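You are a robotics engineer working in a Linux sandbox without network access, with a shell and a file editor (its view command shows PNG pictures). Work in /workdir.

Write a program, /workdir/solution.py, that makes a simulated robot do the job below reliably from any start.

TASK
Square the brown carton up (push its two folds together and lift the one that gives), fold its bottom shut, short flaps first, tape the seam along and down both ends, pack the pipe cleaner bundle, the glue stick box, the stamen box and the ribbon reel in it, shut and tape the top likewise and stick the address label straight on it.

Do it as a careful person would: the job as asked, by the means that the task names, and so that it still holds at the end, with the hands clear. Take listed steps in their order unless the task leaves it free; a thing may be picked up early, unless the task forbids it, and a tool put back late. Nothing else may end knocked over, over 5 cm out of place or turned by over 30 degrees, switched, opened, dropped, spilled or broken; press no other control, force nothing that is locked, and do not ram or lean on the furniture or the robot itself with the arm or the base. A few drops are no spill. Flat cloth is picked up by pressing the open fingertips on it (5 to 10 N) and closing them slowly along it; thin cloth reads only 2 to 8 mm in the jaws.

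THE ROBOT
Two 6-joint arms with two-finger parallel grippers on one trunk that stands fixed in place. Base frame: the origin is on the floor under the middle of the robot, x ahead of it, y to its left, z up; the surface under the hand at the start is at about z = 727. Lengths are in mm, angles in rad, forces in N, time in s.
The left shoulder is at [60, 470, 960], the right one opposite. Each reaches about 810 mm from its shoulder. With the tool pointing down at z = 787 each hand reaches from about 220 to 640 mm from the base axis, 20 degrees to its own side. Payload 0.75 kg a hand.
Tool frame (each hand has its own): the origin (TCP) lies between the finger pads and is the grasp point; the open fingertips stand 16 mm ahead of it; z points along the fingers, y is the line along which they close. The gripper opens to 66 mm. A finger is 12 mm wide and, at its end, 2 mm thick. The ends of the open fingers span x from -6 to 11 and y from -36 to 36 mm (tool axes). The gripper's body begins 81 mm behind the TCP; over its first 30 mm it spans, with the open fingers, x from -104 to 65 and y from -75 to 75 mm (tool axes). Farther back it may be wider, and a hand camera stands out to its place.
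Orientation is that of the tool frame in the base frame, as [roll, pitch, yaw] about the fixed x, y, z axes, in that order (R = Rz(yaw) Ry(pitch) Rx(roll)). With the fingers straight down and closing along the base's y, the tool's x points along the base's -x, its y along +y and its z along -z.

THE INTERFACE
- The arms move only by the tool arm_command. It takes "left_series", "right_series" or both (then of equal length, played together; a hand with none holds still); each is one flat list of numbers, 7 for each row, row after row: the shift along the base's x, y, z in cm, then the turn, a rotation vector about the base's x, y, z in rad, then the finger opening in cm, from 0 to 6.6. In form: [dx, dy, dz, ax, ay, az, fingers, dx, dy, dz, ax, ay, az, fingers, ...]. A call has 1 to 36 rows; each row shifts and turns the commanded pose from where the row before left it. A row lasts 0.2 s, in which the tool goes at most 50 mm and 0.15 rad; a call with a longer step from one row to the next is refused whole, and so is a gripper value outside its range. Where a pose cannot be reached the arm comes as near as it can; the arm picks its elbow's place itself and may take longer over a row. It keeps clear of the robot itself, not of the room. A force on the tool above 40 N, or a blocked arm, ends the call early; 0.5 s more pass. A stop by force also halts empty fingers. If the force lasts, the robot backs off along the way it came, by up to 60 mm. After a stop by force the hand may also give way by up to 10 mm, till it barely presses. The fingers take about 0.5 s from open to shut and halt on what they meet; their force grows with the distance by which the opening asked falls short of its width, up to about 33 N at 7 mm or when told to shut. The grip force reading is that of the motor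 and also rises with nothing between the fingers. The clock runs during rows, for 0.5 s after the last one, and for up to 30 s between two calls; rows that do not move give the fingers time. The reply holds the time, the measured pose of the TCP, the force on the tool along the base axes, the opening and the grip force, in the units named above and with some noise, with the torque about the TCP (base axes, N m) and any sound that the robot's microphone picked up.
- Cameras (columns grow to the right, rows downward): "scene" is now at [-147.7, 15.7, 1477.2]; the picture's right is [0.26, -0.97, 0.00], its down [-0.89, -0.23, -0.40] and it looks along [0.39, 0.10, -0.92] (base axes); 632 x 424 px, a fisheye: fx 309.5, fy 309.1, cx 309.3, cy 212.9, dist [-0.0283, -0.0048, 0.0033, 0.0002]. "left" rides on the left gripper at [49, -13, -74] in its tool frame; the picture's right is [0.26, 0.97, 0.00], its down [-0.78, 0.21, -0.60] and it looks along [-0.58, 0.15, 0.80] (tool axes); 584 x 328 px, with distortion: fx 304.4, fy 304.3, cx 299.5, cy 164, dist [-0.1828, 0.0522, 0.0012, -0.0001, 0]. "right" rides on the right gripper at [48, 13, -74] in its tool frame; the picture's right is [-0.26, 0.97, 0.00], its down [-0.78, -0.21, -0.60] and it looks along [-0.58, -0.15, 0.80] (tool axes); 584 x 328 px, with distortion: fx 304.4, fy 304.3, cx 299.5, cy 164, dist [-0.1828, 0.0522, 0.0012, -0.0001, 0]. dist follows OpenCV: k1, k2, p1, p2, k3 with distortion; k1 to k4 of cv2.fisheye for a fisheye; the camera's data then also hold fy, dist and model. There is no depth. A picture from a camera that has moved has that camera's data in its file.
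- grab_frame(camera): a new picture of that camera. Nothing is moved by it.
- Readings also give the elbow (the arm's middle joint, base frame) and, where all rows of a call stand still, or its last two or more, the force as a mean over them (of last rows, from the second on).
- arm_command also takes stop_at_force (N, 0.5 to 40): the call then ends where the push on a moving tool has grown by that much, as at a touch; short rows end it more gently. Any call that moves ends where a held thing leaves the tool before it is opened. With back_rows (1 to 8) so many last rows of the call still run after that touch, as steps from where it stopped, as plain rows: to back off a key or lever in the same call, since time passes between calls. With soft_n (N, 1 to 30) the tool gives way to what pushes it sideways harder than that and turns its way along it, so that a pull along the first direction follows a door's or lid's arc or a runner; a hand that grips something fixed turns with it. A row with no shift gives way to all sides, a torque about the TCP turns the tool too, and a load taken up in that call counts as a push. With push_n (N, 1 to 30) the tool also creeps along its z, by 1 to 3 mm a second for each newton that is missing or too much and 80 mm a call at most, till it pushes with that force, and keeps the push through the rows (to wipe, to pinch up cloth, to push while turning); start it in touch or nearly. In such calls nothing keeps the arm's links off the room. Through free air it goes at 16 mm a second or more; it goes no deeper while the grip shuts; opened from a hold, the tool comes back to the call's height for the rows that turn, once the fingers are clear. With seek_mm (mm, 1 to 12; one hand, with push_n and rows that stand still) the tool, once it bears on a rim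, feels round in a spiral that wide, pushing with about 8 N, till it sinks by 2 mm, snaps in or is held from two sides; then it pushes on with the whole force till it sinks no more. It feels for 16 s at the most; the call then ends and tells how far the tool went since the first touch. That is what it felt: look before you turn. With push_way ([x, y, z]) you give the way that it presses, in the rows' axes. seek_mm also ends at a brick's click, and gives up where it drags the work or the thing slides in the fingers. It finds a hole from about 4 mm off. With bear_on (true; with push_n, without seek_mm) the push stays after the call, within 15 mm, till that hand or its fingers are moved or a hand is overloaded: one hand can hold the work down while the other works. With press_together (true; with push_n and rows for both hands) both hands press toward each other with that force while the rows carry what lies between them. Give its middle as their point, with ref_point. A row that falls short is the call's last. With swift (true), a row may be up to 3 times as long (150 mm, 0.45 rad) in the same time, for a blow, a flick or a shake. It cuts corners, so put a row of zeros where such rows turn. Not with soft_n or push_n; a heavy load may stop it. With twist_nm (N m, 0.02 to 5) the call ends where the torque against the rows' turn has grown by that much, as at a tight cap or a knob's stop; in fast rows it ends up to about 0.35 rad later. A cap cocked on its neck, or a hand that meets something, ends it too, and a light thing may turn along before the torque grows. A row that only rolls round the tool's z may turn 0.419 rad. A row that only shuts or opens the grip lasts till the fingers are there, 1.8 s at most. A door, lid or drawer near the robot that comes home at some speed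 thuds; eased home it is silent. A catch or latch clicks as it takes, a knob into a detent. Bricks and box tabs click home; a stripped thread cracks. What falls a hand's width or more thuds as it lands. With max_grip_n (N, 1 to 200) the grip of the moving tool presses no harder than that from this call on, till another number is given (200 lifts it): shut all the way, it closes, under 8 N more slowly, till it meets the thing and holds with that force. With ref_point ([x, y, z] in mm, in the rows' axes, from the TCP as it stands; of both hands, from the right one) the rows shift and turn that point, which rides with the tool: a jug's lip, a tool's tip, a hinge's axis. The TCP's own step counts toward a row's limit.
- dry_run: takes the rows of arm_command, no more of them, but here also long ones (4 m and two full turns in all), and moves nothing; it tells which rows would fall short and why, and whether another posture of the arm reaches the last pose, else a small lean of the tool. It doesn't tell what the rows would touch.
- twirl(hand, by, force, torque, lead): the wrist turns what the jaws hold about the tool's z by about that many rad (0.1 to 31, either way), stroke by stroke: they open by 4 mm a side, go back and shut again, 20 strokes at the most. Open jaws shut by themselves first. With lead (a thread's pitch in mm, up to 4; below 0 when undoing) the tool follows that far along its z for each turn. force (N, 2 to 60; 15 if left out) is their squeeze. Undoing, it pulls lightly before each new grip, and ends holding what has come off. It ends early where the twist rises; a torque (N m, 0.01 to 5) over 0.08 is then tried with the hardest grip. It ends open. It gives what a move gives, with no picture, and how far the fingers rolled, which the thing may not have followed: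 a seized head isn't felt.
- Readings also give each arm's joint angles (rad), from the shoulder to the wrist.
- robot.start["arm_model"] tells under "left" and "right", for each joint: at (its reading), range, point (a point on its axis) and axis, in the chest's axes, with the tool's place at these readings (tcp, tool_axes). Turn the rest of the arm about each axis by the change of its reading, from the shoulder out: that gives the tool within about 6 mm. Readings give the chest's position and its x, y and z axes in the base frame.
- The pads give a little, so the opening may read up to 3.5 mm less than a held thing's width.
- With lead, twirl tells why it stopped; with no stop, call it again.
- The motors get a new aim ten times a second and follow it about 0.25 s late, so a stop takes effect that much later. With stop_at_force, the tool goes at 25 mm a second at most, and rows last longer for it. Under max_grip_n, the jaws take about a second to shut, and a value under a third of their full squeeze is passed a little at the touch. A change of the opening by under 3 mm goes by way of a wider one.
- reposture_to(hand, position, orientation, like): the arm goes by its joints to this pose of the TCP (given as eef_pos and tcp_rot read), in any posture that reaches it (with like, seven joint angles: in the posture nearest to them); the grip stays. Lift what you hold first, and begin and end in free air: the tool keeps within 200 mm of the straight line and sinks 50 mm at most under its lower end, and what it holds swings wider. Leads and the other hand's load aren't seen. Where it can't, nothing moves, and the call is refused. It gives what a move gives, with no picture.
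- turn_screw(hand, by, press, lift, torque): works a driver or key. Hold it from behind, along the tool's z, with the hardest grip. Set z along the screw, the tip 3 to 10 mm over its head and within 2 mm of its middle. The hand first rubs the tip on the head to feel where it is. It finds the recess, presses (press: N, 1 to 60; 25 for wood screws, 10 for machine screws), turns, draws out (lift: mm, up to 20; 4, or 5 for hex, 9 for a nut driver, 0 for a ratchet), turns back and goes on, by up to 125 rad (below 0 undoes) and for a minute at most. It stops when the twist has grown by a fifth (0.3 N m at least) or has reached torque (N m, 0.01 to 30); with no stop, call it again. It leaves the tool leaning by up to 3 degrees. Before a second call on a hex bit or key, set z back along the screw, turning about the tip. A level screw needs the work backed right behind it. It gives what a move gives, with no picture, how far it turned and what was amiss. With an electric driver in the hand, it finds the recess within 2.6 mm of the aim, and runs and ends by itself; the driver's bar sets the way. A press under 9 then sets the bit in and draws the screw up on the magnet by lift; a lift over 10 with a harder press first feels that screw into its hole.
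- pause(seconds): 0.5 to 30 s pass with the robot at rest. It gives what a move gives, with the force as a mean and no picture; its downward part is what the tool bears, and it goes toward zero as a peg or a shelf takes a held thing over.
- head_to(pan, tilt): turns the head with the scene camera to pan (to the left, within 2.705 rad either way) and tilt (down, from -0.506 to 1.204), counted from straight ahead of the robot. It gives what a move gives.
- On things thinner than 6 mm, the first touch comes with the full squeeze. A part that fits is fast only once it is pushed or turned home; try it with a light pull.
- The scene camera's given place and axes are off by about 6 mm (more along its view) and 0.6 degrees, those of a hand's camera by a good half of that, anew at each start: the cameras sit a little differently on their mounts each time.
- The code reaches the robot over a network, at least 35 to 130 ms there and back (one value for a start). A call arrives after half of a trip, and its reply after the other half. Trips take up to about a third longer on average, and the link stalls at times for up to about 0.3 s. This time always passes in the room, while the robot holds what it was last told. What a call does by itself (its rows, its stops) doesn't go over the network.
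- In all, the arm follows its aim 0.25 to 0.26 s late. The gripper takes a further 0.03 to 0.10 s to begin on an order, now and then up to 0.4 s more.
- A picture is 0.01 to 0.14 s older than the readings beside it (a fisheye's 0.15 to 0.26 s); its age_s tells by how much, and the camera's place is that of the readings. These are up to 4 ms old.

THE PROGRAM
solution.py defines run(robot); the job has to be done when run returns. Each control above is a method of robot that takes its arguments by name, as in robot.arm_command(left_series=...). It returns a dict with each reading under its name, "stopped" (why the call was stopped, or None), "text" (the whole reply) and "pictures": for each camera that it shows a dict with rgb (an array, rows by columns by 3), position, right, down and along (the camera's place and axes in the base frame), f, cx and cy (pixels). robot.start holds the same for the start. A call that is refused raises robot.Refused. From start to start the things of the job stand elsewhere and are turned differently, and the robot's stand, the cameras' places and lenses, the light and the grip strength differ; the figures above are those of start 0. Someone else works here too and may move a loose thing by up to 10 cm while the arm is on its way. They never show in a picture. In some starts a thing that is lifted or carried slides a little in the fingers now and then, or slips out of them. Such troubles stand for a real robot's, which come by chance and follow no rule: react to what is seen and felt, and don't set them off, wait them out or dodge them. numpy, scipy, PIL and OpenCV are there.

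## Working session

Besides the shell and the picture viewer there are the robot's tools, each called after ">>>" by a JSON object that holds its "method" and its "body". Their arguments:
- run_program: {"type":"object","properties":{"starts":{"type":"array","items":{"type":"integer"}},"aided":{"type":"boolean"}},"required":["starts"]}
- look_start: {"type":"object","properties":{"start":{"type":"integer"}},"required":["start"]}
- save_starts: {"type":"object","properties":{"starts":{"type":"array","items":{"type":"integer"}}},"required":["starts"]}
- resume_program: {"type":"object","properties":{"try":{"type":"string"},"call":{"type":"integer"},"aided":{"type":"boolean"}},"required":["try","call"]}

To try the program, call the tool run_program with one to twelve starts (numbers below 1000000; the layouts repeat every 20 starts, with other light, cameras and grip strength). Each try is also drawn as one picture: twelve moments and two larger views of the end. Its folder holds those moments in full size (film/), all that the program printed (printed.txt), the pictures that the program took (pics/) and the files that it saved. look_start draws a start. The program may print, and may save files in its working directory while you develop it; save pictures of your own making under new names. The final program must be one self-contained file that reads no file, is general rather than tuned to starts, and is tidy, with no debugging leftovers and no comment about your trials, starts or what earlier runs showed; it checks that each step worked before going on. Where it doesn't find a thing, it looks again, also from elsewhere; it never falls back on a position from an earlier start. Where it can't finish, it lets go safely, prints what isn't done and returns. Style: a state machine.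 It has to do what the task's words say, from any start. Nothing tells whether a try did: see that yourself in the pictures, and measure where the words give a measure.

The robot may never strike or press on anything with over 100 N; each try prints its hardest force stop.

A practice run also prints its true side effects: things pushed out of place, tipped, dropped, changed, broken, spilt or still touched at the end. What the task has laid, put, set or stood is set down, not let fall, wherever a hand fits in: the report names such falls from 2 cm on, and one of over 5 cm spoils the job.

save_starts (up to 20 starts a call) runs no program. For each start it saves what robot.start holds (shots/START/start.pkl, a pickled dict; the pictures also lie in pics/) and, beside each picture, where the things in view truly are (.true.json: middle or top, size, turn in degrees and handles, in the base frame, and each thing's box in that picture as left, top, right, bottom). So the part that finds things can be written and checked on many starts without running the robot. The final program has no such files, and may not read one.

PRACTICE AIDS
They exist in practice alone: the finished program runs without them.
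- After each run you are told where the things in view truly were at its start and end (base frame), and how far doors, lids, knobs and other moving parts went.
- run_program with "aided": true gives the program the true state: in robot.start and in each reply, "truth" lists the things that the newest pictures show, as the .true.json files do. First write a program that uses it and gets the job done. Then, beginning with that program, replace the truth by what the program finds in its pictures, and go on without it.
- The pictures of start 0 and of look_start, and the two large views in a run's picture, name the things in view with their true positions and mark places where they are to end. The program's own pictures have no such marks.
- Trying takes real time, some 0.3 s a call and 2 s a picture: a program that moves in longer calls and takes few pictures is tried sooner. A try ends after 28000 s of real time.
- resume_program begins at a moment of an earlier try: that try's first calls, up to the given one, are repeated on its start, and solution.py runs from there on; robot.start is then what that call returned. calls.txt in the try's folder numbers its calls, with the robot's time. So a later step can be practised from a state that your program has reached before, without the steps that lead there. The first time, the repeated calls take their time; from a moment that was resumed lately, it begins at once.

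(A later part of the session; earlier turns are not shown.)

```bash
cd /workdir/dev; cat src/10_base.py src/20_rig.py
```

```text
"""Set up, tape, pack, shut and label a carton with two arms.

The job is a state machine (class Job). Every state looks before it acts and
checks its result; one that fails is tried again a few times. Lengths are in
mm and forces in N. Joint angles are in rad, all other angles in degrees.
"""
import copy
import itertools
import math
from collections import Counter, namedtuple

import cv2
import numpy as np
from scipy.optimize import least_squares
from scipy.spatial.transform import Rotation


class Trouble(Exception):
    """A step did not work."""


class OutOfReach(Trouble):
    """An arm cannot take a pose."""


class Stopped(Trouble):
    """The robot ended a move early."""


# ---------------------------------------------------------------- geometry

X, Y, Z = np.eye(3)
ZERO = np.zeros(3)
Pose = namedtuple("Pose", "p R grip", defaults=(None,))


def vec(*values):
    return np.array(values, float)


def norm(v):
    return float(np.linalg.norm(v))


def unit(v):
    return np.asarray(v, float) / norm(v)


def sin(degrees):
    return math.sin(math.radians(degrees))


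def cos(degrees):
    return math.cos(math.radians(degrees))


def rx(a):
    return np.array([[1, 0, 0], [0, cos(a), -sin(a)], [0, sin(a), cos(a)]])


def ry(a):
    return np.array([[cos(a), 0, sin(a)], [0, 1, 0], [-sin(a), 0, cos(a)]])


def rz(a):
    return np.array([[cos(a), -sin(a), 0], [sin(a), cos(a), 0], [0, 0, 1]])


def rotvec(matrix):
    return Rotation.from_matrix(matrix).as_rotvec()


def rotmat(vector):
    return cv2.Rodrigues(np.array(vector, float))[0]


def orthogonal(columns):
    u, _, v = np.linalg.svd(np.array(columns, float).T)
    return u @ v


def heading_of(v):
    return math.degrees(math.atan2(v[1], v[0]))


def wrap(angle, period=360):
    return (angle + period / 2) % period - period / 2


def at_height(point, z):
    return vec(point[0], point[1], z)


def lattice(*ranges):
    return np.array(list(itertools.product(*ranges)), float)


def aim(heading, pitch, roll=0):
    """Tool axes for fingers that point to a heading, by pitch below level.
    With no roll the hand's camera is underneath and the jaws close sideways."""
    return rz(heading) @ ry(pitch + 90) @ rz(roll)


def reach(point, axes, grip=None, part=(0, 0, 16)):
    """The pose that brings a part of the hand, by default its tip, to a point."""
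    return Pose(np.asarray(point, float) - axes @ part, axes, grip)


def carried(pose, start, end):
    """A pose that rides along with a body from one place to another."""
    turn = end.R @ start.R.T
    return Pose(end.p + turn @ (pose.p - start.p), turn @ pose.R, pose.grip)


def shifted(pose, shift, grip=None):
    return Pose(pose.p + shift, pose.R, pose.grip if grip is None else grip)


# -------------------------------------------------------------------- arms

HANDS = ("left", "right")
SIDE = {"left": 1, "right": -1}
OPEN = 66
UPPER_ARM, FOREARM, HAND, CRANK = 305.94, 300.0, 199.8, 11.247
LONGEST = 593                    # from shoulder to wrist, with the elbow still bent enough
JOINT_RANGE = np.array([[-3.054, 3.054], [-1.815, 1.262], [0.035, 3.106],
                        [-3.054, 3.054], [-1.833, 2.199], [-3.054, 3.054]])
JOINT_STIFFNESS = vec(43, 265, 227, 78, 37, 10.4) * 1000
JOINT_FRICTION = vec(2.5, 3.7, 6, 3, 4.3, 2.7) / 1000
FRICTION_PER_SAG = vec(0, 0.52, 0.2, 0.2, 0, 0.3)
SAG_PER_LEVER = np.array([[0, 0, 0, 0], [11.6, 13, 0.6, 0], [0, 6, 2, 0],
                          [0, 0, 8, 0], [0, 0, 6.5, 0], [0, 0, 0, -3]]) / 1000
HAND_BODY = np.vstack([lattice((-26, 23), range(-75, 76, 30), (-80, -105)),
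                       lattice((65,), (-22, 22), (-72, -110)),
                       lattice((-101,), (-21, 21), (-96,)), lattice((-111,), (-21, 21), (-117, -135)),
                       lattice((-25, 25), (-28, 28), (-200,))])
FINGER = np.vstack([lattice((-5, 11), (-1, 4), (17,)), lattice((-10, 20), (1, 17), (-20,)),
                    lattice((-15, 29), (3, 27), (-50,)), lattice((-5, 29), (4, 28), (-75,))])
NOTHING = np.zeros((0, 3))


def hand_points(pose, cargo=NOTHING):
    """Points on the outside of a hand, and of what it holds."""
    finger = FINGER + Y * (OPEN if pose.grip is None else pose.grip) / 2
    finger = np.linspace(finger[:-4], finger[4:], 4).reshape(-1, 3)
    return pose.p + np.vstack([finger, finger * (1, -1, 1), HAND_BODY, cargo]) @ pose.R.T


class Arm:
    """One arm's kinematics and calibration, and what it was last told."""

    def __init__(self, name, shoulder):
        side = SIDE[name]
        self.name = name
        self.shoulder = shoulder
        self.signs = vec(-side, 1, 1, -side, 1, -side)
        self.offset = np.zeros(6)        # true joint angles less their readings
        self.mount = None                # the hand camera's pose in the tool frame
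        self.readings = np.zeros(6)
        self.drive = np.zeros(6)         # the way each joint last turned, -1 to 1
        self.command, self.goal = None, Pose(ZERO, np.eye(3), OPEN)
        self.trims = 0
        self.push = ZERO
        self.carry()

    def carry(self, cargo=NOTHING, weight=0.0, middle=ZERO, tip=(0, 0, 16)):
        """Set the load: its outline, weight and middle, and the point of it that presses."""
        self.cargo, self.weight, self.middle, self.tip = cargo, weight, middle, vec(*tip)

    @property
    def loaded(self):
        return len(self.cargo) > 0

    def chain(self, joints):
        """Joint axes, a point on each of them, and the tool's axes."""
        q = np.degrees(joints * self.signs)
        base = rz(q[0])
        elbow = self.shoulder + base @ ry(q[1] + CRANK) @ Z * UPPER_ARM
        fore = base @ ry(q[1] + q[2] - 90)
        wrist = elbow + fore[:, 0] * FOREARM
        hand = fore @ rx(q[3]) @ ry(q[4])
        axes = np.array([Z, base[:, 1], base[:, 1], fore[:, 0], hand[:, 1], hand[:, 0]])
        points = np.array([self.shoulder, self.shoulder, elbow, wrist, wrist, wrist])
        return axes * self.signs[:, None], points, hand @ rx(q[5]) @ ry(90)

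    def forward(self, joints):
        _, points, tool = self.chain(joints)
        return Pose(points[-1] + tool[:, 2] * HAND, tool)

    def stretch(self, pose):
        return norm(pose.p - pose.R[:, 2] * HAND - self.shoulder)

    def inverse(self, pose, near=None, bend=1):
        """Joint angles for a pose: nearest to near, else with the wrist bent forward (1) or back."""
        wrist = pose.p - pose.R[:, 2] * HAND - self.shoulder
        span = norm(wrist)
        if not 100 < span < UPPER_ARM + FOREARM - 1:
            raise OutOfReach(f"the {self.name} arm does not reach {pose.p.round()}")
        rise = math.acos((UPPER_ARM**2 + span**2 - FOREARM**2) / (2 * UPPER_ARM * span))
        crook = math.acos((UPPER_ARM**2 + FOREARM**2 - span**2) / (2 * UPPER_ARM * FOREARM))
        swing = heading_of(wrist)
        lift = math.degrees(math.acos(wrist[2] / span) - rise) - CRANK
        elbow = 180 - math.degrees(crook) + CRANK
        m = (rz(swing) @ ry(lift + elbow - 90)).T @ pose.R @ ry(-90)
        ways = [self.signs * [*np.radians([swing, lift, elbow]),
                              math.atan2(s * m[1, 0], -s * m[2, 0]),
                              s * math.acos(np.clip(m[0, 0], -1, 1)),
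                              math.atan2(s * m[0, 1], s * m[0, 2])] for s in (bend, -bend)]
        return ways[0] if near is None else min(ways, key=lambda q: abs(q - near).max())

    def slack(self, joints):
        read = joints - self.offset
        return min((read - JOINT_RANGE[:, 0]).min(), (JOINT_RANGE[:, 1] - read).min())

    def can_reach(self, *poses, stretch=LONGEST):
        return all(110 < self.stretch(pose) < stretch and self.slack(self.inverse(pose)) > 0.06
                   for pose in poses)

    def pose(self):
        return self.forward(self.readings + self.offset)

    def lead(self, joints, drive, push):
        """How far the soft joints have to be told beyond the angles wanted, to
        make up for their sag and friction and for the load, and to push."""
        axes, points, tool = self.chain(joints)
        links = np.array([(points[2] - points[0]) / UPPER_ARM,
                          (points[3] - points[2]) / FOREARM, tool[:, 2], tool[:, 0]])
        levers = np.outer(axes[:, 1], links[:, 0]) - np.outer(axes[:, 0], links[:, 1])
        sag = (levers * SAG_PER_LEVER).sum(1)
        friction = JOINT_FRICTION + abs(sag) * FRICTION_PER_SAG
        tcp = points[-1] + tool[:, 2] * HAND
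        torque = (np.cross(axes, tcp + tool @ self.tip - points) @ push
                  + np.cross(axes, tcp + tool @ self.middle - points) @ Z * self.weight)
        return 0.85 * friction * drive - sag + torque / JOINT_STIFFNESS

    def resync(self):
        """Work out from the readings what the arm is being told."""
        self.push, self.trims, self.goal = ZERO, 0, self.pose()._replace(grip=self.goal.grip)
        self.command = self.forward(self.readings + self.lead(self.readings, self.drive, ZERO))

    def trim(self):
        """After a move through free air, learn from what is left of the way."""
        gain = max(0.3, 0.9 / (1 + self.trims))
        now = self.pose()
        self.trims += 1
        self.command = Pose(self.command.p + gain * (now.p - self.goal.p),
                            rotmat(gain * rotvec(now.R @ self.goal.R.T)) @ self.command.R)

    def row(self, pose, joints, before, push):
        """The row of arm_command that takes the hand one step on, to a true pose."""
        self.drive = np.clip(self.drive + (joints - before) / 0.004, -1, 1)
        told = self.forward(joints - self.offset + self.lead(joints, self.drive, push))
        shift, turn = told.p - self.command.p, rotvec(told.R @ self.command.R.T)
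        shift *= 49 / max(49, norm(shift))
        turn *= 0.148 / max(0.148, norm(turn))
        self.command = Pose(self.command.p + shift, rotmat(turn) @ self.command.R)
        self.goal, self.push = pose, push
        return [float(v) for v in (*shift / 10, *turn, min(pose.grip / 10, 6.6))]

    def points(self, pose):
        """Points on the hand, on what it holds and under the forearm."""
        axes, joints, _ = self.chain(self.inverse(pose))
        forearm = np.linspace(joints[2], joints[3], 8)[2:, None] + np.outer((-28, 28), axes[1]) - 28 * Z
        return np.vstack([hand_points(pose, self.cargo), *forearm])

    def lowest(self, pose):
        return hand_points(pose, self.cargo)[:, 2].min()

    def leaned(self, pose):
        """A pose, leant by up to 12 degrees about its tip if it is at the edge of reach."""
        tip = pose.p + 16 * pose.R[:, 2]
        for _ in range(52):
            if self.stretch(pose) < LONGEST:
                break
            turn = rotmat(0.004 * unit(np.cross(pose.R[:, 2], tip - self.shoulder)))
            pose = reach(tip, turn @ pose.R, pose.grip)
        return pose

    def raised(self, pose, level):
        """A pose lifted till the hand is above a level, and drawn in if that is out of reach."""
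        pose = shifted(pose, Z * max(0, level - self.lowest(pose)))
        while self.stretch(pose) > LONGEST:
            wrist = pose.p - pose.R[:, 2] * HAND
            pose = shifted(pose, 4 * unit(at_height(self.shoulder + 240 * X - wrist, 0)))
        return pose

    def swing(self, start, target, count, bend):
        """Poses to a target with the wrist's joints turning evenly and the wrist on a
        straight line, raised where the hand would dip under its two ends."""
        first, last = self.inverse(start, self.readings), self.inverse(target, bend=bend)
        poses = []
        for share in np.linspace(0, 1, count + 1)[1:]:
            ends = ((1 - share, start), (share, target))
            axes = self.forward(first + share * (last - first)).R
            wrist = sum(k * (end.p - end.R[:, 2] * HAND) for k, end in ends)
            joints = self.inverse(Pose(wrist + axes[:, 2] * HAND, axes))
            joints[3:] = (first + share * (last - first))[3:]
            floor = sum(k * self.lowest(end) for k, end in ends) - 3
            while (self.lowest(pose := self.forward(joints)._replace(grip=target.grip)) < floor
                   and joints[1] > -1.5):
                joints[1] -= 0.01
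            poses.append(pose)
        return poses
# ----------------------------------------------------------------- cameras

# Colours as log(red / green), log(blue / green) and log(green / the table's green).
PALETTE = [("brown", 0.2, -0.32, 0.0), ("brown", 0.2, -0.28, -0.7), ("orange", 0.42, -0.78, -0.2),
           ("slate", -0.22, 0.21, -0.4), ("blue", -0.42, 0.34, -0.2), ("blue", -0.8, 0.42, -0.2),
           ("pale", -0.2, 0.16, 0.35), ("lilac", 0.11, 0.24, 0.1), ("pink", 0.27, 0.11, 0.1),
           ("red", 0.8, 0.1, -0.7), ("white", 0.0, 0.0, 0.5), ("dark", -0.04, 0.04, -0.6),
           ("green", -0.3, -0.15, -0.3)]


class Camera:
    """A picture with the place and the lens of the camera that took it."""

    def __init__(self, picture):
        self.p = vec(*picture["position"])
        self.R = orthogonal([picture["right"], picture["down"], picture["along"]])
        self.given = Pose(self.p, self.R)
        self.focal = vec(picture["f"], picture["fy"])
        self.centre = vec(picture["cx"], picture["cy"])
        self.lens = vec(*picture["dist"])
        self.fisheye = picture["model"] == "fisheye"
        self.rgb = np.asarray(picture["rgb"], np.float32)
        self.clear = np.ones(self.rgb.shape[:2], np.float32)   # 0 where the robot is in the way
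        smooth = cv2.GaussianBlur(self.rgb, (0, 0), 0.7)
        self.slopes = np.dstack(np.gradient(smooth[..., ::2], axis=(1, 0)))
        logs = np.log(smooth + 8)
        tint = np.dstack([logs[..., 0] - logs[..., 1], logs[..., 2] - logs[..., 1], logs[..., 1]])
        brown = (abs(tint[..., 0] - 0.2) < 0.13) & (abs(tint[..., 1] + 0.32) < 0.14)
        usual = np.median(tint[brown], axis=0) if brown.mean() > 0.03 else vec(0.2, -0.32, 4.9)
        self.tint = (tint - usual + PALETTE[0][1:]).astype(np.float32)
        self.classes = np.argmin([((self.tint - entry[1:]) ** 2) @ (1, 1, 0.03)
                                  for entry in PALETTE], axis=0)

    def colour(self, names):
        """1 where the picture has one of these colours, else 0."""
        return np.float32([entry[0] in names.split() for entry in PALETTE])[self.classes] * self.clear

    def placed(self, position, axes):
        other = copy.copy(self)
        other.p, other.R = position, axes
        return other

    def project(self, points):
        v = (np.asarray(points, float) - self.p) @ self.R
        k = self.lens
        if self.fisheye:
            r = np.hypot(v[..., 0], v[..., 1]) + 1e-9
            t = np.arctan2(r, v[..., 2])
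            flat = v[..., :2] * (t * np.polyval([*k[::-1], 1], t * t) / r)[..., None]
        else:
            depth = np.maximum(v[..., 2], 0.3 * np.hypot(v[..., 0], v[..., 1]) + 1e-9)
            x, y = v[..., 0] / depth, v[..., 1] / depth
            r2 = x * x + y * y
            scale = 1 + r2 * (k[0] + r2 * (k[1] + r2 * k[4]))
            flat = np.stack([x * scale + 2 * k[2] * x * y + k[3] * (r2 + 2 * x * x),
                             y * scale + 2 * k[3] * x * y + k[2] * (r2 + 2 * y * y)], -1)
        return flat * self.focal + self.centre

    def hide(self, corners):
        """Mark what a convex body covers in the picture."""
        points = np.linspace(corners[:, None], corners[None], 7).reshape(-1, 3)
        v = (points - self.p) @ self.R
        points = points[v[:, 2] > 0.45 * np.hypot(v[:, 0], v[:, 1])]
        if len(points):
            hull = cv2.convexHull(self.project(points).astype(np.int32))
            cv2.fillConvexPoly(self.clear, hull, 0)
            cv2.polylines(self.clear, [hull], True, 0, 3 if self.fisheye else 21)


def sample(image, pixels):
    """The image's values at any array of pixel positions; zero outside it."""
    pixels = np.asarray(pixels, np.float32)
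    count = pixels[..., 0].size
    grid = np.resize(pixels, (count // 1024 + 1, min(count, 1024), 2))
    values = cv2.remap(image, grid, None, cv2.INTER_LINEAR)
    return values.reshape(-1, *image.shape[2:])[:count].reshape(*pixels.shape[:-1],
                                                                *image.shape[2:])


# ------------------------------------------------------------------- robot

PLATFORM = lattice((-100, 176), (-610, 610), (770, 828))          # the slab that the arms stand on
BALL = np.array([unit(v) for v in itertools.product((-1, 0, 1), repeat=3) if sum(map(abs, v)) % 2])


class Rig:
    """The robot, moved by where its hands truly are."""

    def __init__(self, robot):
        self.robot = robot
        self.reply = robot.start
        self.heard = []
        self.scene_shift, self.scene_turn = ZERO, np.eye(3)
        chest = vec(*self.reply["chest position"]).round()
        self.arms = {hand: Arm(hand, chest + (60, 470 * SIDE[hand], 0)) for hand in HANDS}
        self.take(self.reply)
        for hand, arm in self.arms.items():
            arm.resync()
            camera = Camera(robot.start["pictures"][hand])
            arm.mount = Pose((camera.p - arm.goal.p) @ arm.goal.R, arm.goal.R.T @ camera.R)

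    def take(self, reply):
        self.reply = reply
        for hand, arm in self.arms.items():
            arm.readings = np.delete(vec(*reply[hand + "_joint angles"]), 2)
        for line in reply.get("text", "").splitlines():
            if line.startswith("heard:"):
                self.heard += line[6:].replace(",", " ").split()

    def width(self, hand):
        return self.reply[hand + "_grip_width"]

    def miss(self, hand):
        """From where a hand's tip was sent to where it is."""
        arm = self.arms[hand]
        now = arm.pose()
        return now.p - arm.goal.p + (now.R - arm.goal.R) @ arm.tip

    def move(self, paths, step=35, turn=0.11, rows=1, hold=0, push=None, trim=False, **options):
        """Lead hands through poses on straight lines, by step mm and turn rad a row
        at most. push gives the force that a hand builds up on the way."""
        paths = {hand: [way] if isinstance(way, Pose) else way for hand, way in paths.items()}
        plans = self._divide(paths, step, turn, rows)
        steps = {}
        for hand, plan in plans.items():
            arm = self.arms[hand]
            joints = [arm.inverse(arm.goal, arm.readings)]
            for pose in plan:
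                joints.append(arm.inverse(pose, joints[-1]))
                if arm.slack(joints[-1]) < min(0.02, arm.slack(joints[0])):
                    raise OutOfReach(f"the {hand} arm would run into a joint's stop")
            force = (push or {}).get(hand, arm.push)
            forces = np.linspace(arm.push, force, len(plan) + 1)[1:]
            steps[hand] = list(zip(plan, joints[1:], joints, forces))
            steps[hand] += [(plan[-1], joints[-1], joints[-1], force)] * hold
        for start in range(0, max(map(len, steps.values())), 36):
            series = {hand + "_series": [v for s in some[start:start + 36]
                                         for v in self.arms[hand].row(*s)]
                      for hand, some in steps.items()}
            self.take(self.robot.arm_command(**series, **options))
            if self.reply["stopped"]:
                for hand in paths:
                    self.arms[hand].resync()
                raise Stopped(self.reply["stopped"])
        if trim:
            for hand in paths:
                self.arms[hand].trim()

    def _divide(self, paths, step, turn, rows):
        """One pose a row for each hand, all hands passing their n-th pose together."""
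        plans = {hand: [self.arms[hand].goal] for hand in paths}
        for n in range(max(map(len, paths.values()))):
            legs = {hand: (plans[hand][-1], way[min(n, len(way) - 1)])
                    for hand, way in paths.items()}
            count = math.ceil(max(max(rows, norm(b.p - a.p) / step, norm(rotvec(b.R @ a.R.T)) / turn)
                                  for a, b in legs.values()))
            for hand, (a, b) in legs.items():
                grip = a.grip if b.grip is None else b.grip
                about = rotvec(b.R @ a.R.T)
                plans[hand] += [Pose(a.p + k * (b.p - a.p), rotmat(k * about) @ a.R, grip)
                                for k in np.linspace(0, 1, count + 1)[1:]]
        return {hand: list(map(self.arms[hand].leaned, plan[1:])) for hand, plan in plans.items()}

    def travel(self, targets, bend=1, pace=0.125, **options):
        """Bring hands to other postures through free air."""
        arms = {hand: self.arms[hand] for hand in targets}
        count = 1
        for hand, arm in arms.items():
            way = [arm.goal] + arm.swing(arm.goal, targets[hand], 8, bend)
            for a, b in zip(way, way[1:]):
                count = max(count, 8 * norm(rotvec(b.R @ a.R.T)) / pace,
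                            8 * norm(b.p - a.p) / (330 * pace))
            change = arm.inverse(targets[hand], bend=bend) - arm.readings
            count = max(count, abs(change).max() / (1.5 * pace))
        self.move({hand: arm.swing(arm.goal, targets[hand], math.ceil(count), bend)
                   for hand, arm in arms.items()}, step=48, turn=0.145, trim=True, **options)

    def lower(self, hand, pose, force=0):
        """Bring a hand down on something, slowly at the end, and press on it."""
        self.move({hand: shifted(pose, Z * 10)}, step=16)
        self.move({hand: pose}, rows=4 + round(force / 3), push={hand: -force * Z})

    def release(self, hand, by):
        """Stop pressing, and open the jaws a little."""
        arm = self.arms[hand]
        arm.carry()
        self.move({hand: arm.goal._replace(grip=min(OPEN, self.width(hand) + by))}, hold=3,
                  push={hand: ZERO})

    def back_off(self, hand, distance):
        goal = self.arms[hand].goal
        self.move({hand: shifted(goal, -distance * goal.R[:, 2])}, step=20, push={hand: ZERO})

    def locate(self, name, camera, readings=None):
        """The camera put where it truly was when its arm had these readings."""
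        if name == "scene":
            return camera.placed(camera.given.p + self.scene_shift, self.scene_turn @ camera.given.R)
        arm = self.arms[name]
        tool = arm.forward((arm.readings if readings is None else readings) + arm.offset)
        return camera.placed(tool.p + tool.R @ arm.mount.p, tool.R @ arm.mount.R)

    def picture(self, name):
        """A new picture, with the camera where it truly is and the robot masked out."""
        camera = self.locate(name, Camera(self.robot.grab_frame(camera=name)["pictures"][name]))
        for y in np.linspace(-0.9, 0.9, 10):
            camera.hide(PLATFORM * (1, 0.1, 1) + Y * y * PLATFORM[-1, 1])
        for hand, arm in self.arms.items():
            tool = arm.pose()
            for side in (1, -1):
                finger = (FINGER + Y * self.width(hand) / 2) * (1, side, 1)
                camera.hide(tool.p + finger @ tool.R.T)
            if hand != name:
                camera.hide(tool.p + HAND_BODY @ tool.R.T)
                joints = arm.chain(arm.readings + arm.offset)[1]
                for ends in (joints[1:3], joints[2:4]):
                    camera.hide((ends[:, None] + 42 * BALL).reshape(-1, 3))
        return camera
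```

```bash
cd /workdir/dev; cat src/40_bench.py src/50_fold.py
```

```text
# ---------------------------------------------------------------- the bench

ITEMS = ("pipe cleaner bundle", "glue stick box", "stamen box", "ribbon reel")
HEAD_POSES = ((-0.2, 0.9), (-0.5, 0.85), (0.15, 0.95))
PARKED = {hand: Pose(vec(225, 530 * SIDE[hand], 1050), aim(0, 90), OPEN) for hand in HANDS}
OVERVIEWS = ({"left": (330, 60), "right": (470, -570)}, {"left": (460, 260), "right": (350, -220)})
# Where things are looked for (middle, spread, yaws), and the score that counts as found.
Search = namedtuple("Search", "middle spread yaws needed")
SEARCHES = {"mat": Search((400, -230), (130, 220), (-3, 3), 0.05),
            "flat carton": Search((420, -260), (160, 210), (-56, 56), 0.35),
            "tape gun": Search((480, -560), (200, 200), (-50, 70), 0.48),
            "label": Search((520, 110), (160, 260), (-45, 45), 0.5),
            **dict.fromkeys(ITEMS, Search((420, -100), (240, 520), None, 0.5))}


class Bench:
    """Where things are on the table, and moves that keep clear of them."""

    def __init__(self, rig):
        self.rig = rig
        self.things = {}
        self.carton = None

    def floor_at(self, point):
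        mat = self.things.get("mat")
        return MAT if mat and gap(at_height(point, TABLE)[None], mat.blocks()) < 0 else TABLE

    def blocks(self, *ignored):
        mat = self.things.get("mat")
        found = [Block(ZERO, PLATFORM[-1, :2] + 5, PLATFORM[-1, 2] + 3)]
        if mat:                                    # the leaflet leans back behind the mat
            found += [Block(mat.place + X * x, (50, 260), top) for x, top in ((280, 830), (350, 990))]
        if self.carton and "carton" not in ignored:
            found += self.carton.blocks()
        return found + [block for name, thing in self.things.items()
                        if name not in (*ignored, "mat") for block in thing.blocks()]

    def fly(self, targets, *ignored, bend=1):
        """Bring hands to their poses, high enough over everything on the way."""
        targets = {hand: self.rig.arms[hand].leaned(target) for hand, target in targets.items()}
        blocks, ups, overs = self.blocks(*ignored), {}, {}
        for hand, target in targets.items():
            arm = self.rig.arms[hand]
            for level in np.arange(TABLE + 35, 1020, 25):
                ups[hand], overs[hand] = (arm.raised(pose, level) for pose in (arm.goal, target))
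                if all(gap(arm.points(pose), blocks) > 10
                       for pose in arm.swing(ups[hand], overs[hand], 20, bend)):
                    break
        if any(norm(ups[hand].p - self.rig.arms[hand].goal.p) > 1 for hand in targets):
            self.rig.move(ups, step=25)
        self.rig.travel(overs, bend)
        if any(norm(overs[hand].p - targets[hand].p) > 1 for hand in targets):
            self.rig.move(targets, step=25, trim=True)

    def park(self, *hands):
        away = {hand: PARKED[hand] for hand in hands or HANDS
                if norm(self.rig.arms[hand].goal.p - PARKED[hand].p) > 30
                and not self.rig.arms[hand].loaded}
        if away:
            self.fly(away)

    def turn_head(self, pan, tilt):
        self.rig.take(self.rig.robot.head_to(pan=pan, tilt=tilt))

    def view_from(self, hand, point, distance, heading=None, pitch=55):
        """A pose from which a hand's camera looks down on a point."""
        arm = self.rig.arms[hand]
        for pitch, roll in ((pitch, 155), (45, 155), (70, 90), (80, 0)):
            pose = reach(point, aim(heading or heading_of(point - arm.shoulder), pitch, roll), OPEN,
                         arm.mount.p + distance * arm.mount.R[:, 2])
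            if arm.can_reach(pose):
                return pose
        raise OutOfReach(f"the {hand} camera cannot look at {point.round()}")

    def viewpoints(self):
        """Pictures of the table, from one place after another."""
        self.park()
        yield [self.rig.picture("scene")]
        free = [hand for hand, arm in self.rig.arms.items() if not arm.loaded]
        for points in OVERVIEWS:
            self.fly({hand: self.view_from(hand, vec(*points[hand], TABLE), 400) for hand in free})
            yield [self.rig.picture(hand) for hand in free]
        self.park()
        for pose in HEAD_POSES[1:]:
            self.turn_head(*pose)
            camera = self.rig.picture("scene")
            self.turn_head(*HEAD_POSES[0])
            yield [camera]

    def spot(self, name, cameras, search=None):
        """Find a thing in pictures and note its place. False if it isn't there."""
        search = search or SEARCHES[name]
        rivals = [block for other, thing in self.things.items() if name in ITEMS
                  and other not in (name, "mat", "flat carton") for block in thing.blocks()]
        thing = find(name, cameras, *search[:3], rivals)
        if name in ITEMS and self.floor_at(thing.p) != thing.floor:
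            thing.floor = MAT
            refine(thing, cameras)
        if thing.score > search.needed:
            self.things[name] = thing
        return thing.score > search.needed

    def look_for(self, *names):
        """Find things anew. Gives the first picture taken for it."""
        cameras = []
        for more in self.viewpoints():
            cameras += more
            names = [name for name in names if not self.spot(name, cameras)]
            if not names:
                return cameras[0]
        raise Trouble("cannot find the " + " or the ".join(names))

    def see_flat(self, camera):
        """Settle the flat carton's place by its edges, as its colour is much like the table's."""
        flat = self.things["flat carton"]
        guesses = (flat.place, find(flat.name, [camera], *SEARCHES[flat.name][:3]).place)
        tube = max((Tube(place, 2).fit(camera, 32, 12, 0) for place in guesses), key=lambda tube: tube.score)
        if tube.score < 0.2:
            raise Trouble("cannot find the flat carton")
        flat.place = tube.place
        return flat.place

    def see_tube(self):
        """Settle the place of the carton on its side, and how far it is opened."""
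        camera, place = self.rig.picture("scene"), self.carton.place

        def best(place, angles, spread, turn):
            return max((Tube(place, angle).fit(camera, spread, turn, 0) for angle in angles),
                       key=lambda tube: tube.score)

        for angles, spread, turn in ((range(66, 100, 8), 36, 8), (range(5, 105, 5), 36, 14),
                                     (range(66, 100, 8), 112, 20)):
            tube = best(place, angles, spread, turn)
            tube = best(tube.place, range(tube.angle - 10, tube.angle + 11, 2), 16, 2)
            if tube.score > 0.36:
                break
        if tube.score < 0.27:
            raise Trouble("the carton does not look as it should")
        self.carton = tube

    def see_taped(self):
        """Whether the carton's upper flaps lie shut, with tape along the seam and down both ends."""
        scene = self.rig.picture("scene")
        shut = Carton(self.carton.place, self.carton.stilts, dict.fromkeys(WALLS, 90)).fit(scene, 28, 10, 0)

        def covered(camera, points):
            red = [sample(camera.tint, camera.project(shut.top + (points + X * x) @ shut.R.T))[:, 0]
                   for x in (-7, 7, -47, 47)]
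            return np.mean(np.minimum(*red[:2]) - np.maximum(*red[2:]) > 0.03)

        seam = covered(scene, lattice((0,), range(-95, 96, 10), (CARD / 2,)))
        if seam < 0.4:
            return False
        self.carton = shut
        tail = lattice((0,), (HALF_LENGTH + CARD / 2,), range(-38, -7, 5))
        self.fly({"right": self.view_from("right", shut.at(0, -HALF_LENGTH, -25), 240, shut.place[2] + 50, 15)})
        return min(seam, covered(scene, tail), covered(self.rig.picture("right"), tail * (1, -1, 1))) > 0.85

    def see_carton(self, swing=0):
        """Settle the carton's place, and its flaps within swing, on a new picture."""
        camera = self.rig.picture("scene")
        for spread, turn in ((32, 10), (112, 30)):
            carton = copy.deepcopy(self.carton).fit(camera, spread, turn, swing)
            if carton.score > 0.27:
                self.carton = carton
                return camera
        raise Trouble("the carton does not look as it should")


# ---------------------------------------------------- squaring and folding

DRAG_POINT, DRAG_PIVOT = 135, 330


def chisel(place, hand, angle=0.0, out=0.0, up=0.0):
    """The pose that sets a shut hand's edge on its fold, raised by an angle about the crease."""
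    radius = FOLD_RADIUS[hand]
    local = CREASE + (0, SIDE[hand] * (radius * cos(angle) + out), radius * sin(angle) + up)
    axes = (aim(np.clip(-80, place[2] - 100, place[2] - 75), 56 - angle / 3.8, -90) if hand == "left"
            else aim(place[2] + 90, 64, 90))
    return reach(at_height(place, MAT + CARD) + rz(place[2]) @ local, axes, 0,
                 (0, 2 * np.sign(axes[2, 1]), 16))


def dragged(place, side, shift):
    """Where the flat carton ends when a point near one of its folds is dragged."""
    along = rz(place[2])[:, 1] * side
    point = at_height(place, 0) + along * DRAG_POINT
    for _ in range(6):
        along = unit(along * DRAG_PIVOT + shift / 6)
    return at_height(point + shift - along * DRAG_POINT, heading_of(along * side) - 90)


def squaring_room(start, end):
    """The room for dragging the flat carton, and for the left hand at its fold."""
    room = [Block(end + rz(end[2]) @ (-4, 200, 0), (20, 24), 900)]
    if norm(end - start):
        room += [Block(on_way, (126, 180), 900) for on_way in ((start + end) / 2, end)]
    return room


def both(pose_of, *steps):
    """For each hand, the poses that a function gives for the steps."""
    return {hand: [pose_of(hand, *np.atleast_1d(step)) for step in steps] for hand in HANDS}


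def inward(yaw, force):
    return {hand: -SIDE[hand] * force * rz(yaw)[:, 1] for hand in HANDS}


RELAXED = inward(0, 0)


class Folder:
    """Two-handed moves on the carton."""

    def __init__(self, bench):
        self.bench, self.rig = bench, bench.rig

    def hindrance(self, place, margin=0):
        """By how many mm in all the flat carton at a place is short of reach or room."""
        outline = at_height(place, MAT) + np.insert(FLAT_CARTON, 2, 0, axis=1) @ rz(place[2]).T
        blocks = self.bench.blocks("flat carton", *ITEMS)
        beyond = max(self.rig.arms["left"].stretch(chisel(place, "left", angle)) - most
                     for angle, most in ((0, 572), (48, 588)))
        return sum(max(0, lack) for lack in (
            margin + beyond, margin + 192 - outline[:, 0].min(),
            margin - gap(Thing("flat carton", place).footprint(), blocks),
            *(3 - gap(hand_points(chisel(place, hand, 1, 12 + margin)), blocks) for hand in HANDS)))

    def plan_drag(self, place):
        """The side and the shift of a short drag that helps most and meets few items."""
        items = [self.bench.things[name].footprint() for name in ITEMS]

        def cost(drag):
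            end = dragged(place, *drag)
            met = sum(gap(item, squaring_room(place, end)) < 8 for item in items)
            return 20 * self.hindrance(end, 8) + norm(drag[1]) + abs(end[2] - 5) + 120 * met

        shifts = lattice(range(-140, 141, 20), range(-60, 141, 20), (0,))
        sides = [side for side in (1, -1) if place[0] - side * sin(place[2]) * DRAG_POINT > min(255, place[0] - 1)]
        return min(itertools.product(sides, shifts[np.linalg.norm(shifts, axis=1) > 15]), key=cost)

    def drag(self, place, side, shift):
        point = at_height(place, MAT + 2 * CARD + 1.5) + rz(place[2])[:, 1] * side * DRAG_POINT
        arm, blocks = self.rig.arms["right"], self.bench.blocks("flat carton")
        pose = max((reach(point, aim(heading, 85), 0) for heading in (40, 0, 90)),
                   key=lambda pose: min(20, *(gap(arm.points(shifted(pose, k * shift)), blocks) for k in (0, 1))))
        self.bench.fly({"right": shifted(pose, Z * 30)})
        self.rig.lower("right", pose, 6)
        self.rig.move({"right": pose}, rows=2, push={"right": 3 * unit(shift) - 6 * Z})
        self.rig.move({"right": shifted(pose, shift * 1.1)}, step=8)
        self.rig.move({"right": shifted(pose, shift * 1.1)}, rows=2, push=RELAXED)
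        self.bench.things["flat carton"].place = dragged(place, side, shift)
        self.rig.back_off("right", 50)

    def square(self, tube, nudge):
        """Push the folds together, lift the right one, and hold the creases bent well past
        square, as they spring back. nudge sets the fingers higher on the folds."""
        rig, yaw, opened = self.rig, tube.place[2], tube.angle
        ups = {"left": nudge + 1.5 + 1.5 * (opened > 12), "right": nudge + 0.6 - 5 * (opened > 12)}

        def folds(hand, left, right, up=0, out=0):
            angle = left if hand == "left" else right
            return chisel(tube.place, hand, angle, out, ups[hand] + up * (angle > 0))

        def span():
            left, right = (arm.pose() for arm in rig.arms.values())
            return norm(left.p - right.p + 16 * (left.R - right.R)[:, 2])

        def give_up(angle, why):
            rig.move(both(folds, (0, angle), (0, opened), (0, opened, 0, 15)), step=10, push=RELAXED)
            raise Trouble(why)

        self.bench.fly({hand: shifted(folds(hand, 0, opened, 0, 12 + opened / 5), 30 * Z) for hand in HANDS},
                       "flat carton")
        wanted = {hand: folds(hand, 0, opened).p[2] for hand in HANDS}
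        for _ in range(4):
            rig.move(both(folds, (0, opened, 0, 11 + opened / 8)), step=6)
            rig.move(both(folds, (0, opened, 0, 1)), step=4)
            errors = {hand: rig.arms[hand].pose().p[2] - wanted[hand] for hand in HANDS}
            if max(map(abs, errors.values())) < 1.2 + opened / 30:
                break
            for hand in HANDS:
                ups[hand] -= 0.8 * errors[hand]
        if opened < 24:
            rig.move(both(folds, (0, opened)), rows=5, push=inward(yaw, 9))
            flat = span()
            if flat < 340:
                give_up(opened, "a finger slipped past its fold")
            rig.move(both(folds, (0, opened + 6)), step=2)
            rig.move(both(folds, (0, 30, 4)), step=6, push=inward(yaw, 7))
            if span() > flat - 3:
                give_up(15, "the carton stayed flat")
        if opened < 50:
            rig.move(both(folds, (0, 45, 6), (0, 58, 8)), step=8, push=inward(yaw, 3))
        rig.move(both(folds, (0, max(opened + 3, 70), 6)), rows=3, step=8, push=inward(yaw, 2.5))
        rig.move(both(folds, (15, 73, 4), (30, 79, 4), (40, 85, 3), (48, 90, 2)), step=10, hold=34)
        rig.move(both(folds, (44, 87, -6), (33, 80, -8), (20, 78, -8)), step=8, push=inward(yaw, 0.5))
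        rig.move(both(folds, (11, 82, -8), (2.5, 88, -5)), step=8, push=RELAXED)
        rig.move({"left": [folds("left", 1, 0, 0, 20), folds("left", 12, 0, 0, 45)],
                  "right": folds("right", 0, 88, -5, 50)}, step=10)

    def stand_by(self):
        """Both hands high beside the carton, where they don't hide it."""
        middle = self.bench.carton.middle
        self.bench.fly({hand: Pose(vec(350, middle[1] + 250 * SIDE[hand], 1000),
                                   aim(-80 * SIDE[hand], 45), OPEN) for hand in HANDS})

    def carry(self, goal, lift, rolls=(0, 0), force=8, rolling_force=8, offset=0):
        """Clamp the carton by its end walls, offset from their middles. The right hand's two
        fingertips keep it square and turn it, on the left hand's shut tip as a pivot.
        Lift it, take it to the goal, roll it and set it down."""
        rig, carton = self.rig, self.bench.carton
        first, last = carton.place[2], goal.place[2]
        high = max(carton.middle[2], goal.middle[2]) + lift

        def clamp(hand, share, roll, z, out=-1):
            yaw = first + share * (last - first)
            frame = rz(yaw) @ ry(roll)
            point = (at_height(carton.middle + share * (goal.middle - carton.middle), z)
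                     + frame @ (-offset, SIDE[hand] * (HALF_LENGTH + 2 + out), 0))
            if hand == "left":
                spin = 110 * (np.mean(rolls) - roll) / max(1, np.ptp(rolls))
                axes = aim(max(yaw, 0) - 93, np.interp(yaw, (3, 20), (38, 66)), spin)
                return reach(point, axes, 0, (-5, 0, 16))
            pitch = np.interp(roll, (0, 90, 180), (38, 0, -18))
            return reach(point, frame @ aim(90, pitch), OPEN - offset / 3, (1 - 6 * cos(roll), 0, 16))

        start, end = (0, rolls[0], carton.middle[2]), (1, rolls[1], goal.middle[2] - 1)
        self.bench.fly({hand: shifted(clamp(hand, *start, 35), 10 * Z) for hand in HANDS})
        rig.move(both(clamp, (*start, 15), start), step=8)
        rig.move(both(clamp, start), rows=5, push=inward(first, force))
        rig.move(both(clamp, (0, rolls[0], high)), step=12)
        rig.move(both(clamp, *((share, rolls[0], high) for share in np.linspace(0, 1, 9)[1:])), step=15,
                 push=inward(last, force))
        if np.ptp(rolls):
            rig.move(both(clamp, (1, rolls[0], high)), rows=2, push=inward(last, rolling_force))
            rig.move(both(clamp, *((1, roll, high) for roll in np.linspace(*rolls, 13)[1:])), step=15)
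        rig.move(both(clamp, (1, rolls[1], min(high, end[2] + 12))), step=15)
        rig.move(both(clamp, end), step=3)
        self.bench.carton = goal
        rig.move(both(clamp, end), rows=5, push=RELAXED)
        rig.move(both(clamp, (*end, 12), (1, rolls[1], end[2] + 15, 45)), step=12)

    def fold_short_flaps(self):
        """Bend both short flaps well into the carton, as they spring back."""
        carton = self.bench.carton

        def finger(hand, angle, radius=50, off=3):
            pitch = np.interp(angle, (0, 90, 135), (15, 50, 64))
            return reach(carton.on_flap(hand, angle, radius, off),
                         carton.R @ aim(-90 * SIDE[hand], pitch, -90 * SIDE[hand]), 0)

        self.bench.fly({hand: finger(hand, 0, 50, 35) for hand in HANDS})
        for angles in ((0, 20, 40), (60, 75, 90, 105, 120, 135, 142)):
            push = {hand: force - 2 * Z * sin(angles[-1])
                    for hand, force in inward(carton.place[2], 2 * cos(angles[-1])).items()}
            self.rig.move(both(finger, *angles), step=8, hold=angles[-1] // 100 * 10, push=push)
        self.rig.move(both(finger, *range(120, 0, -20), (0, 80, 30)), step=15, push=RELAXED)
        carton.flaps.update(left=70, right=70)

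    def on_long_flap(self, hand, angle, radius=55, off=4, y=0, pitch=42):
        """A shut hand's tip on its long flap: the near one for the left hand."""
        carton, side = self.bench.carton, SIDE[hand]
        return reach(carton.on_flap(LONG_FLAP[hand], angle, radius, off, y * side),
                     carton.R @ aim(10 - 90 * side, pitch, -90 * side), 0)

    def fold_long_flaps(self):
        """Hold the short flaps down and roll each long flap over them by its end."""
        rig, carton = self.rig, self.bench.carton
        first = {hand: np.clip(carton.flaps[LONG_FLAP[hand]], -30, 0) for hand in HANDS}

        def jaws(hand, angle, grip, y=70):
            side = SIDE[hand]
            return reach(carton.on_flap(LONG_FLAP[hand], angle, 60, 0, y * side),
                         carton.R @ ry(side * angle) @ aim(-90 * side, 12, 180), grip)

        def span(y, z):
            axes = carton.R @ aim(90, 67, -76)
            return reach(carton.at(13, y, z), axes, OPEN, (0, 35 * np.sign(axes[2, 1]), 16))

        def roll(hand, *angles, **options):
            rig.move({hand: [jaws(hand, angle, 0) for angle in angles]}, step=9, **options)

        def take(hand):
            rig.move({hand: jaws(hand, first[hand], OPEN)}, step=20)
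            rig.move({hand: jaws(hand, first[hand], 0)}, hold=4, max_grip_n=200)
            if not 1 < rig.width(hand) < 9:
                raise Trouble(f"the {LONG_FLAP[hand]} flap is not between the fingers")

        self.bench.fly({"left": jaws("left", first["left"], OPEN, 140), "right": span(0, 135)})
        take("left")
        rig.move({"right": span(50, 115)}, trim=True)
        rig.move({"right": [span(50, 32), span(44, -6)]}, step=12, push={"right": -2 * Z})
        roll("left", 0, 20, 40, push={"left": -Z})
        rig.move({"right": [span(44, 45), span(30, 100), span(-60, 140)]}, step=25, push=RELAXED)
        roll("left", 60, 78)
        roll("left", 60, 38, push=RELAXED)
        self.bench.fly({"right": jaws("right", first["right"], OPEN, 145)})
        take("right")
        roll("right", 0, 20, 40, 60, 78, push={"right": -Z})
        roll("right", 60, 38, push=RELAXED)
        rig.move(both(jaws, (38, 20)), hold=2)
        rig.move(both(jaws, (38, 20, 140)))
        carton.flaps.update(near=38, far=38, left=85, right=85)

    def crease_long_flaps(self):
        """Press both long flaps flat."""
        self.bench.fly({hand: self.on_long_flap(hand, 10, 95, y=40) for hand in HANDS})
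        self.rig.move(both(self.on_long_flap, (15, 60)), step=20)
        self.rig.move(both(self.on_long_flap, 30, 45, 60, 75, 90), step=8, hold=12,
                      push=dict.fromkeys(HANDS, -5 * Z))
        self.rig.move(both(self.on_long_flap, 75, 60, 45, 30, (15, 95)), step=12, push=RELAXED)
        self.bench.carton.flaps.update(near=44, far=44)

    def spread_long_flaps(self):
        """Bend both long flaps outward, to let a hand in between them."""
        def inside(hand, angle, radius=55):
            return self.on_long_flap(hand, angle, radius, -4, 45 * SIDE[hand], 60)

        out = self.bench.carton.R[:, 0]
        self.bench.fly({hand: inside(hand, 12, 105) for hand in HANDS})
        self.rig.move(both(inside, (15, 60)), step=15)
        for angles in ((0, -20, -40), (-60, -80, -100)):
            self.rig.move(both(inside, *angles), step=8, push={
                hand: 4 * (Z * sin(angles[-1]) - SIDE[hand] * out * cos(angles[-1])) for hand in HANDS})
        self.rig.move(both(inside, -80, -60, -40, (-15, 105)), step=12, push=RELAXED)
        self.bench.carton.flaps.update(near=-48, far=-48)
```

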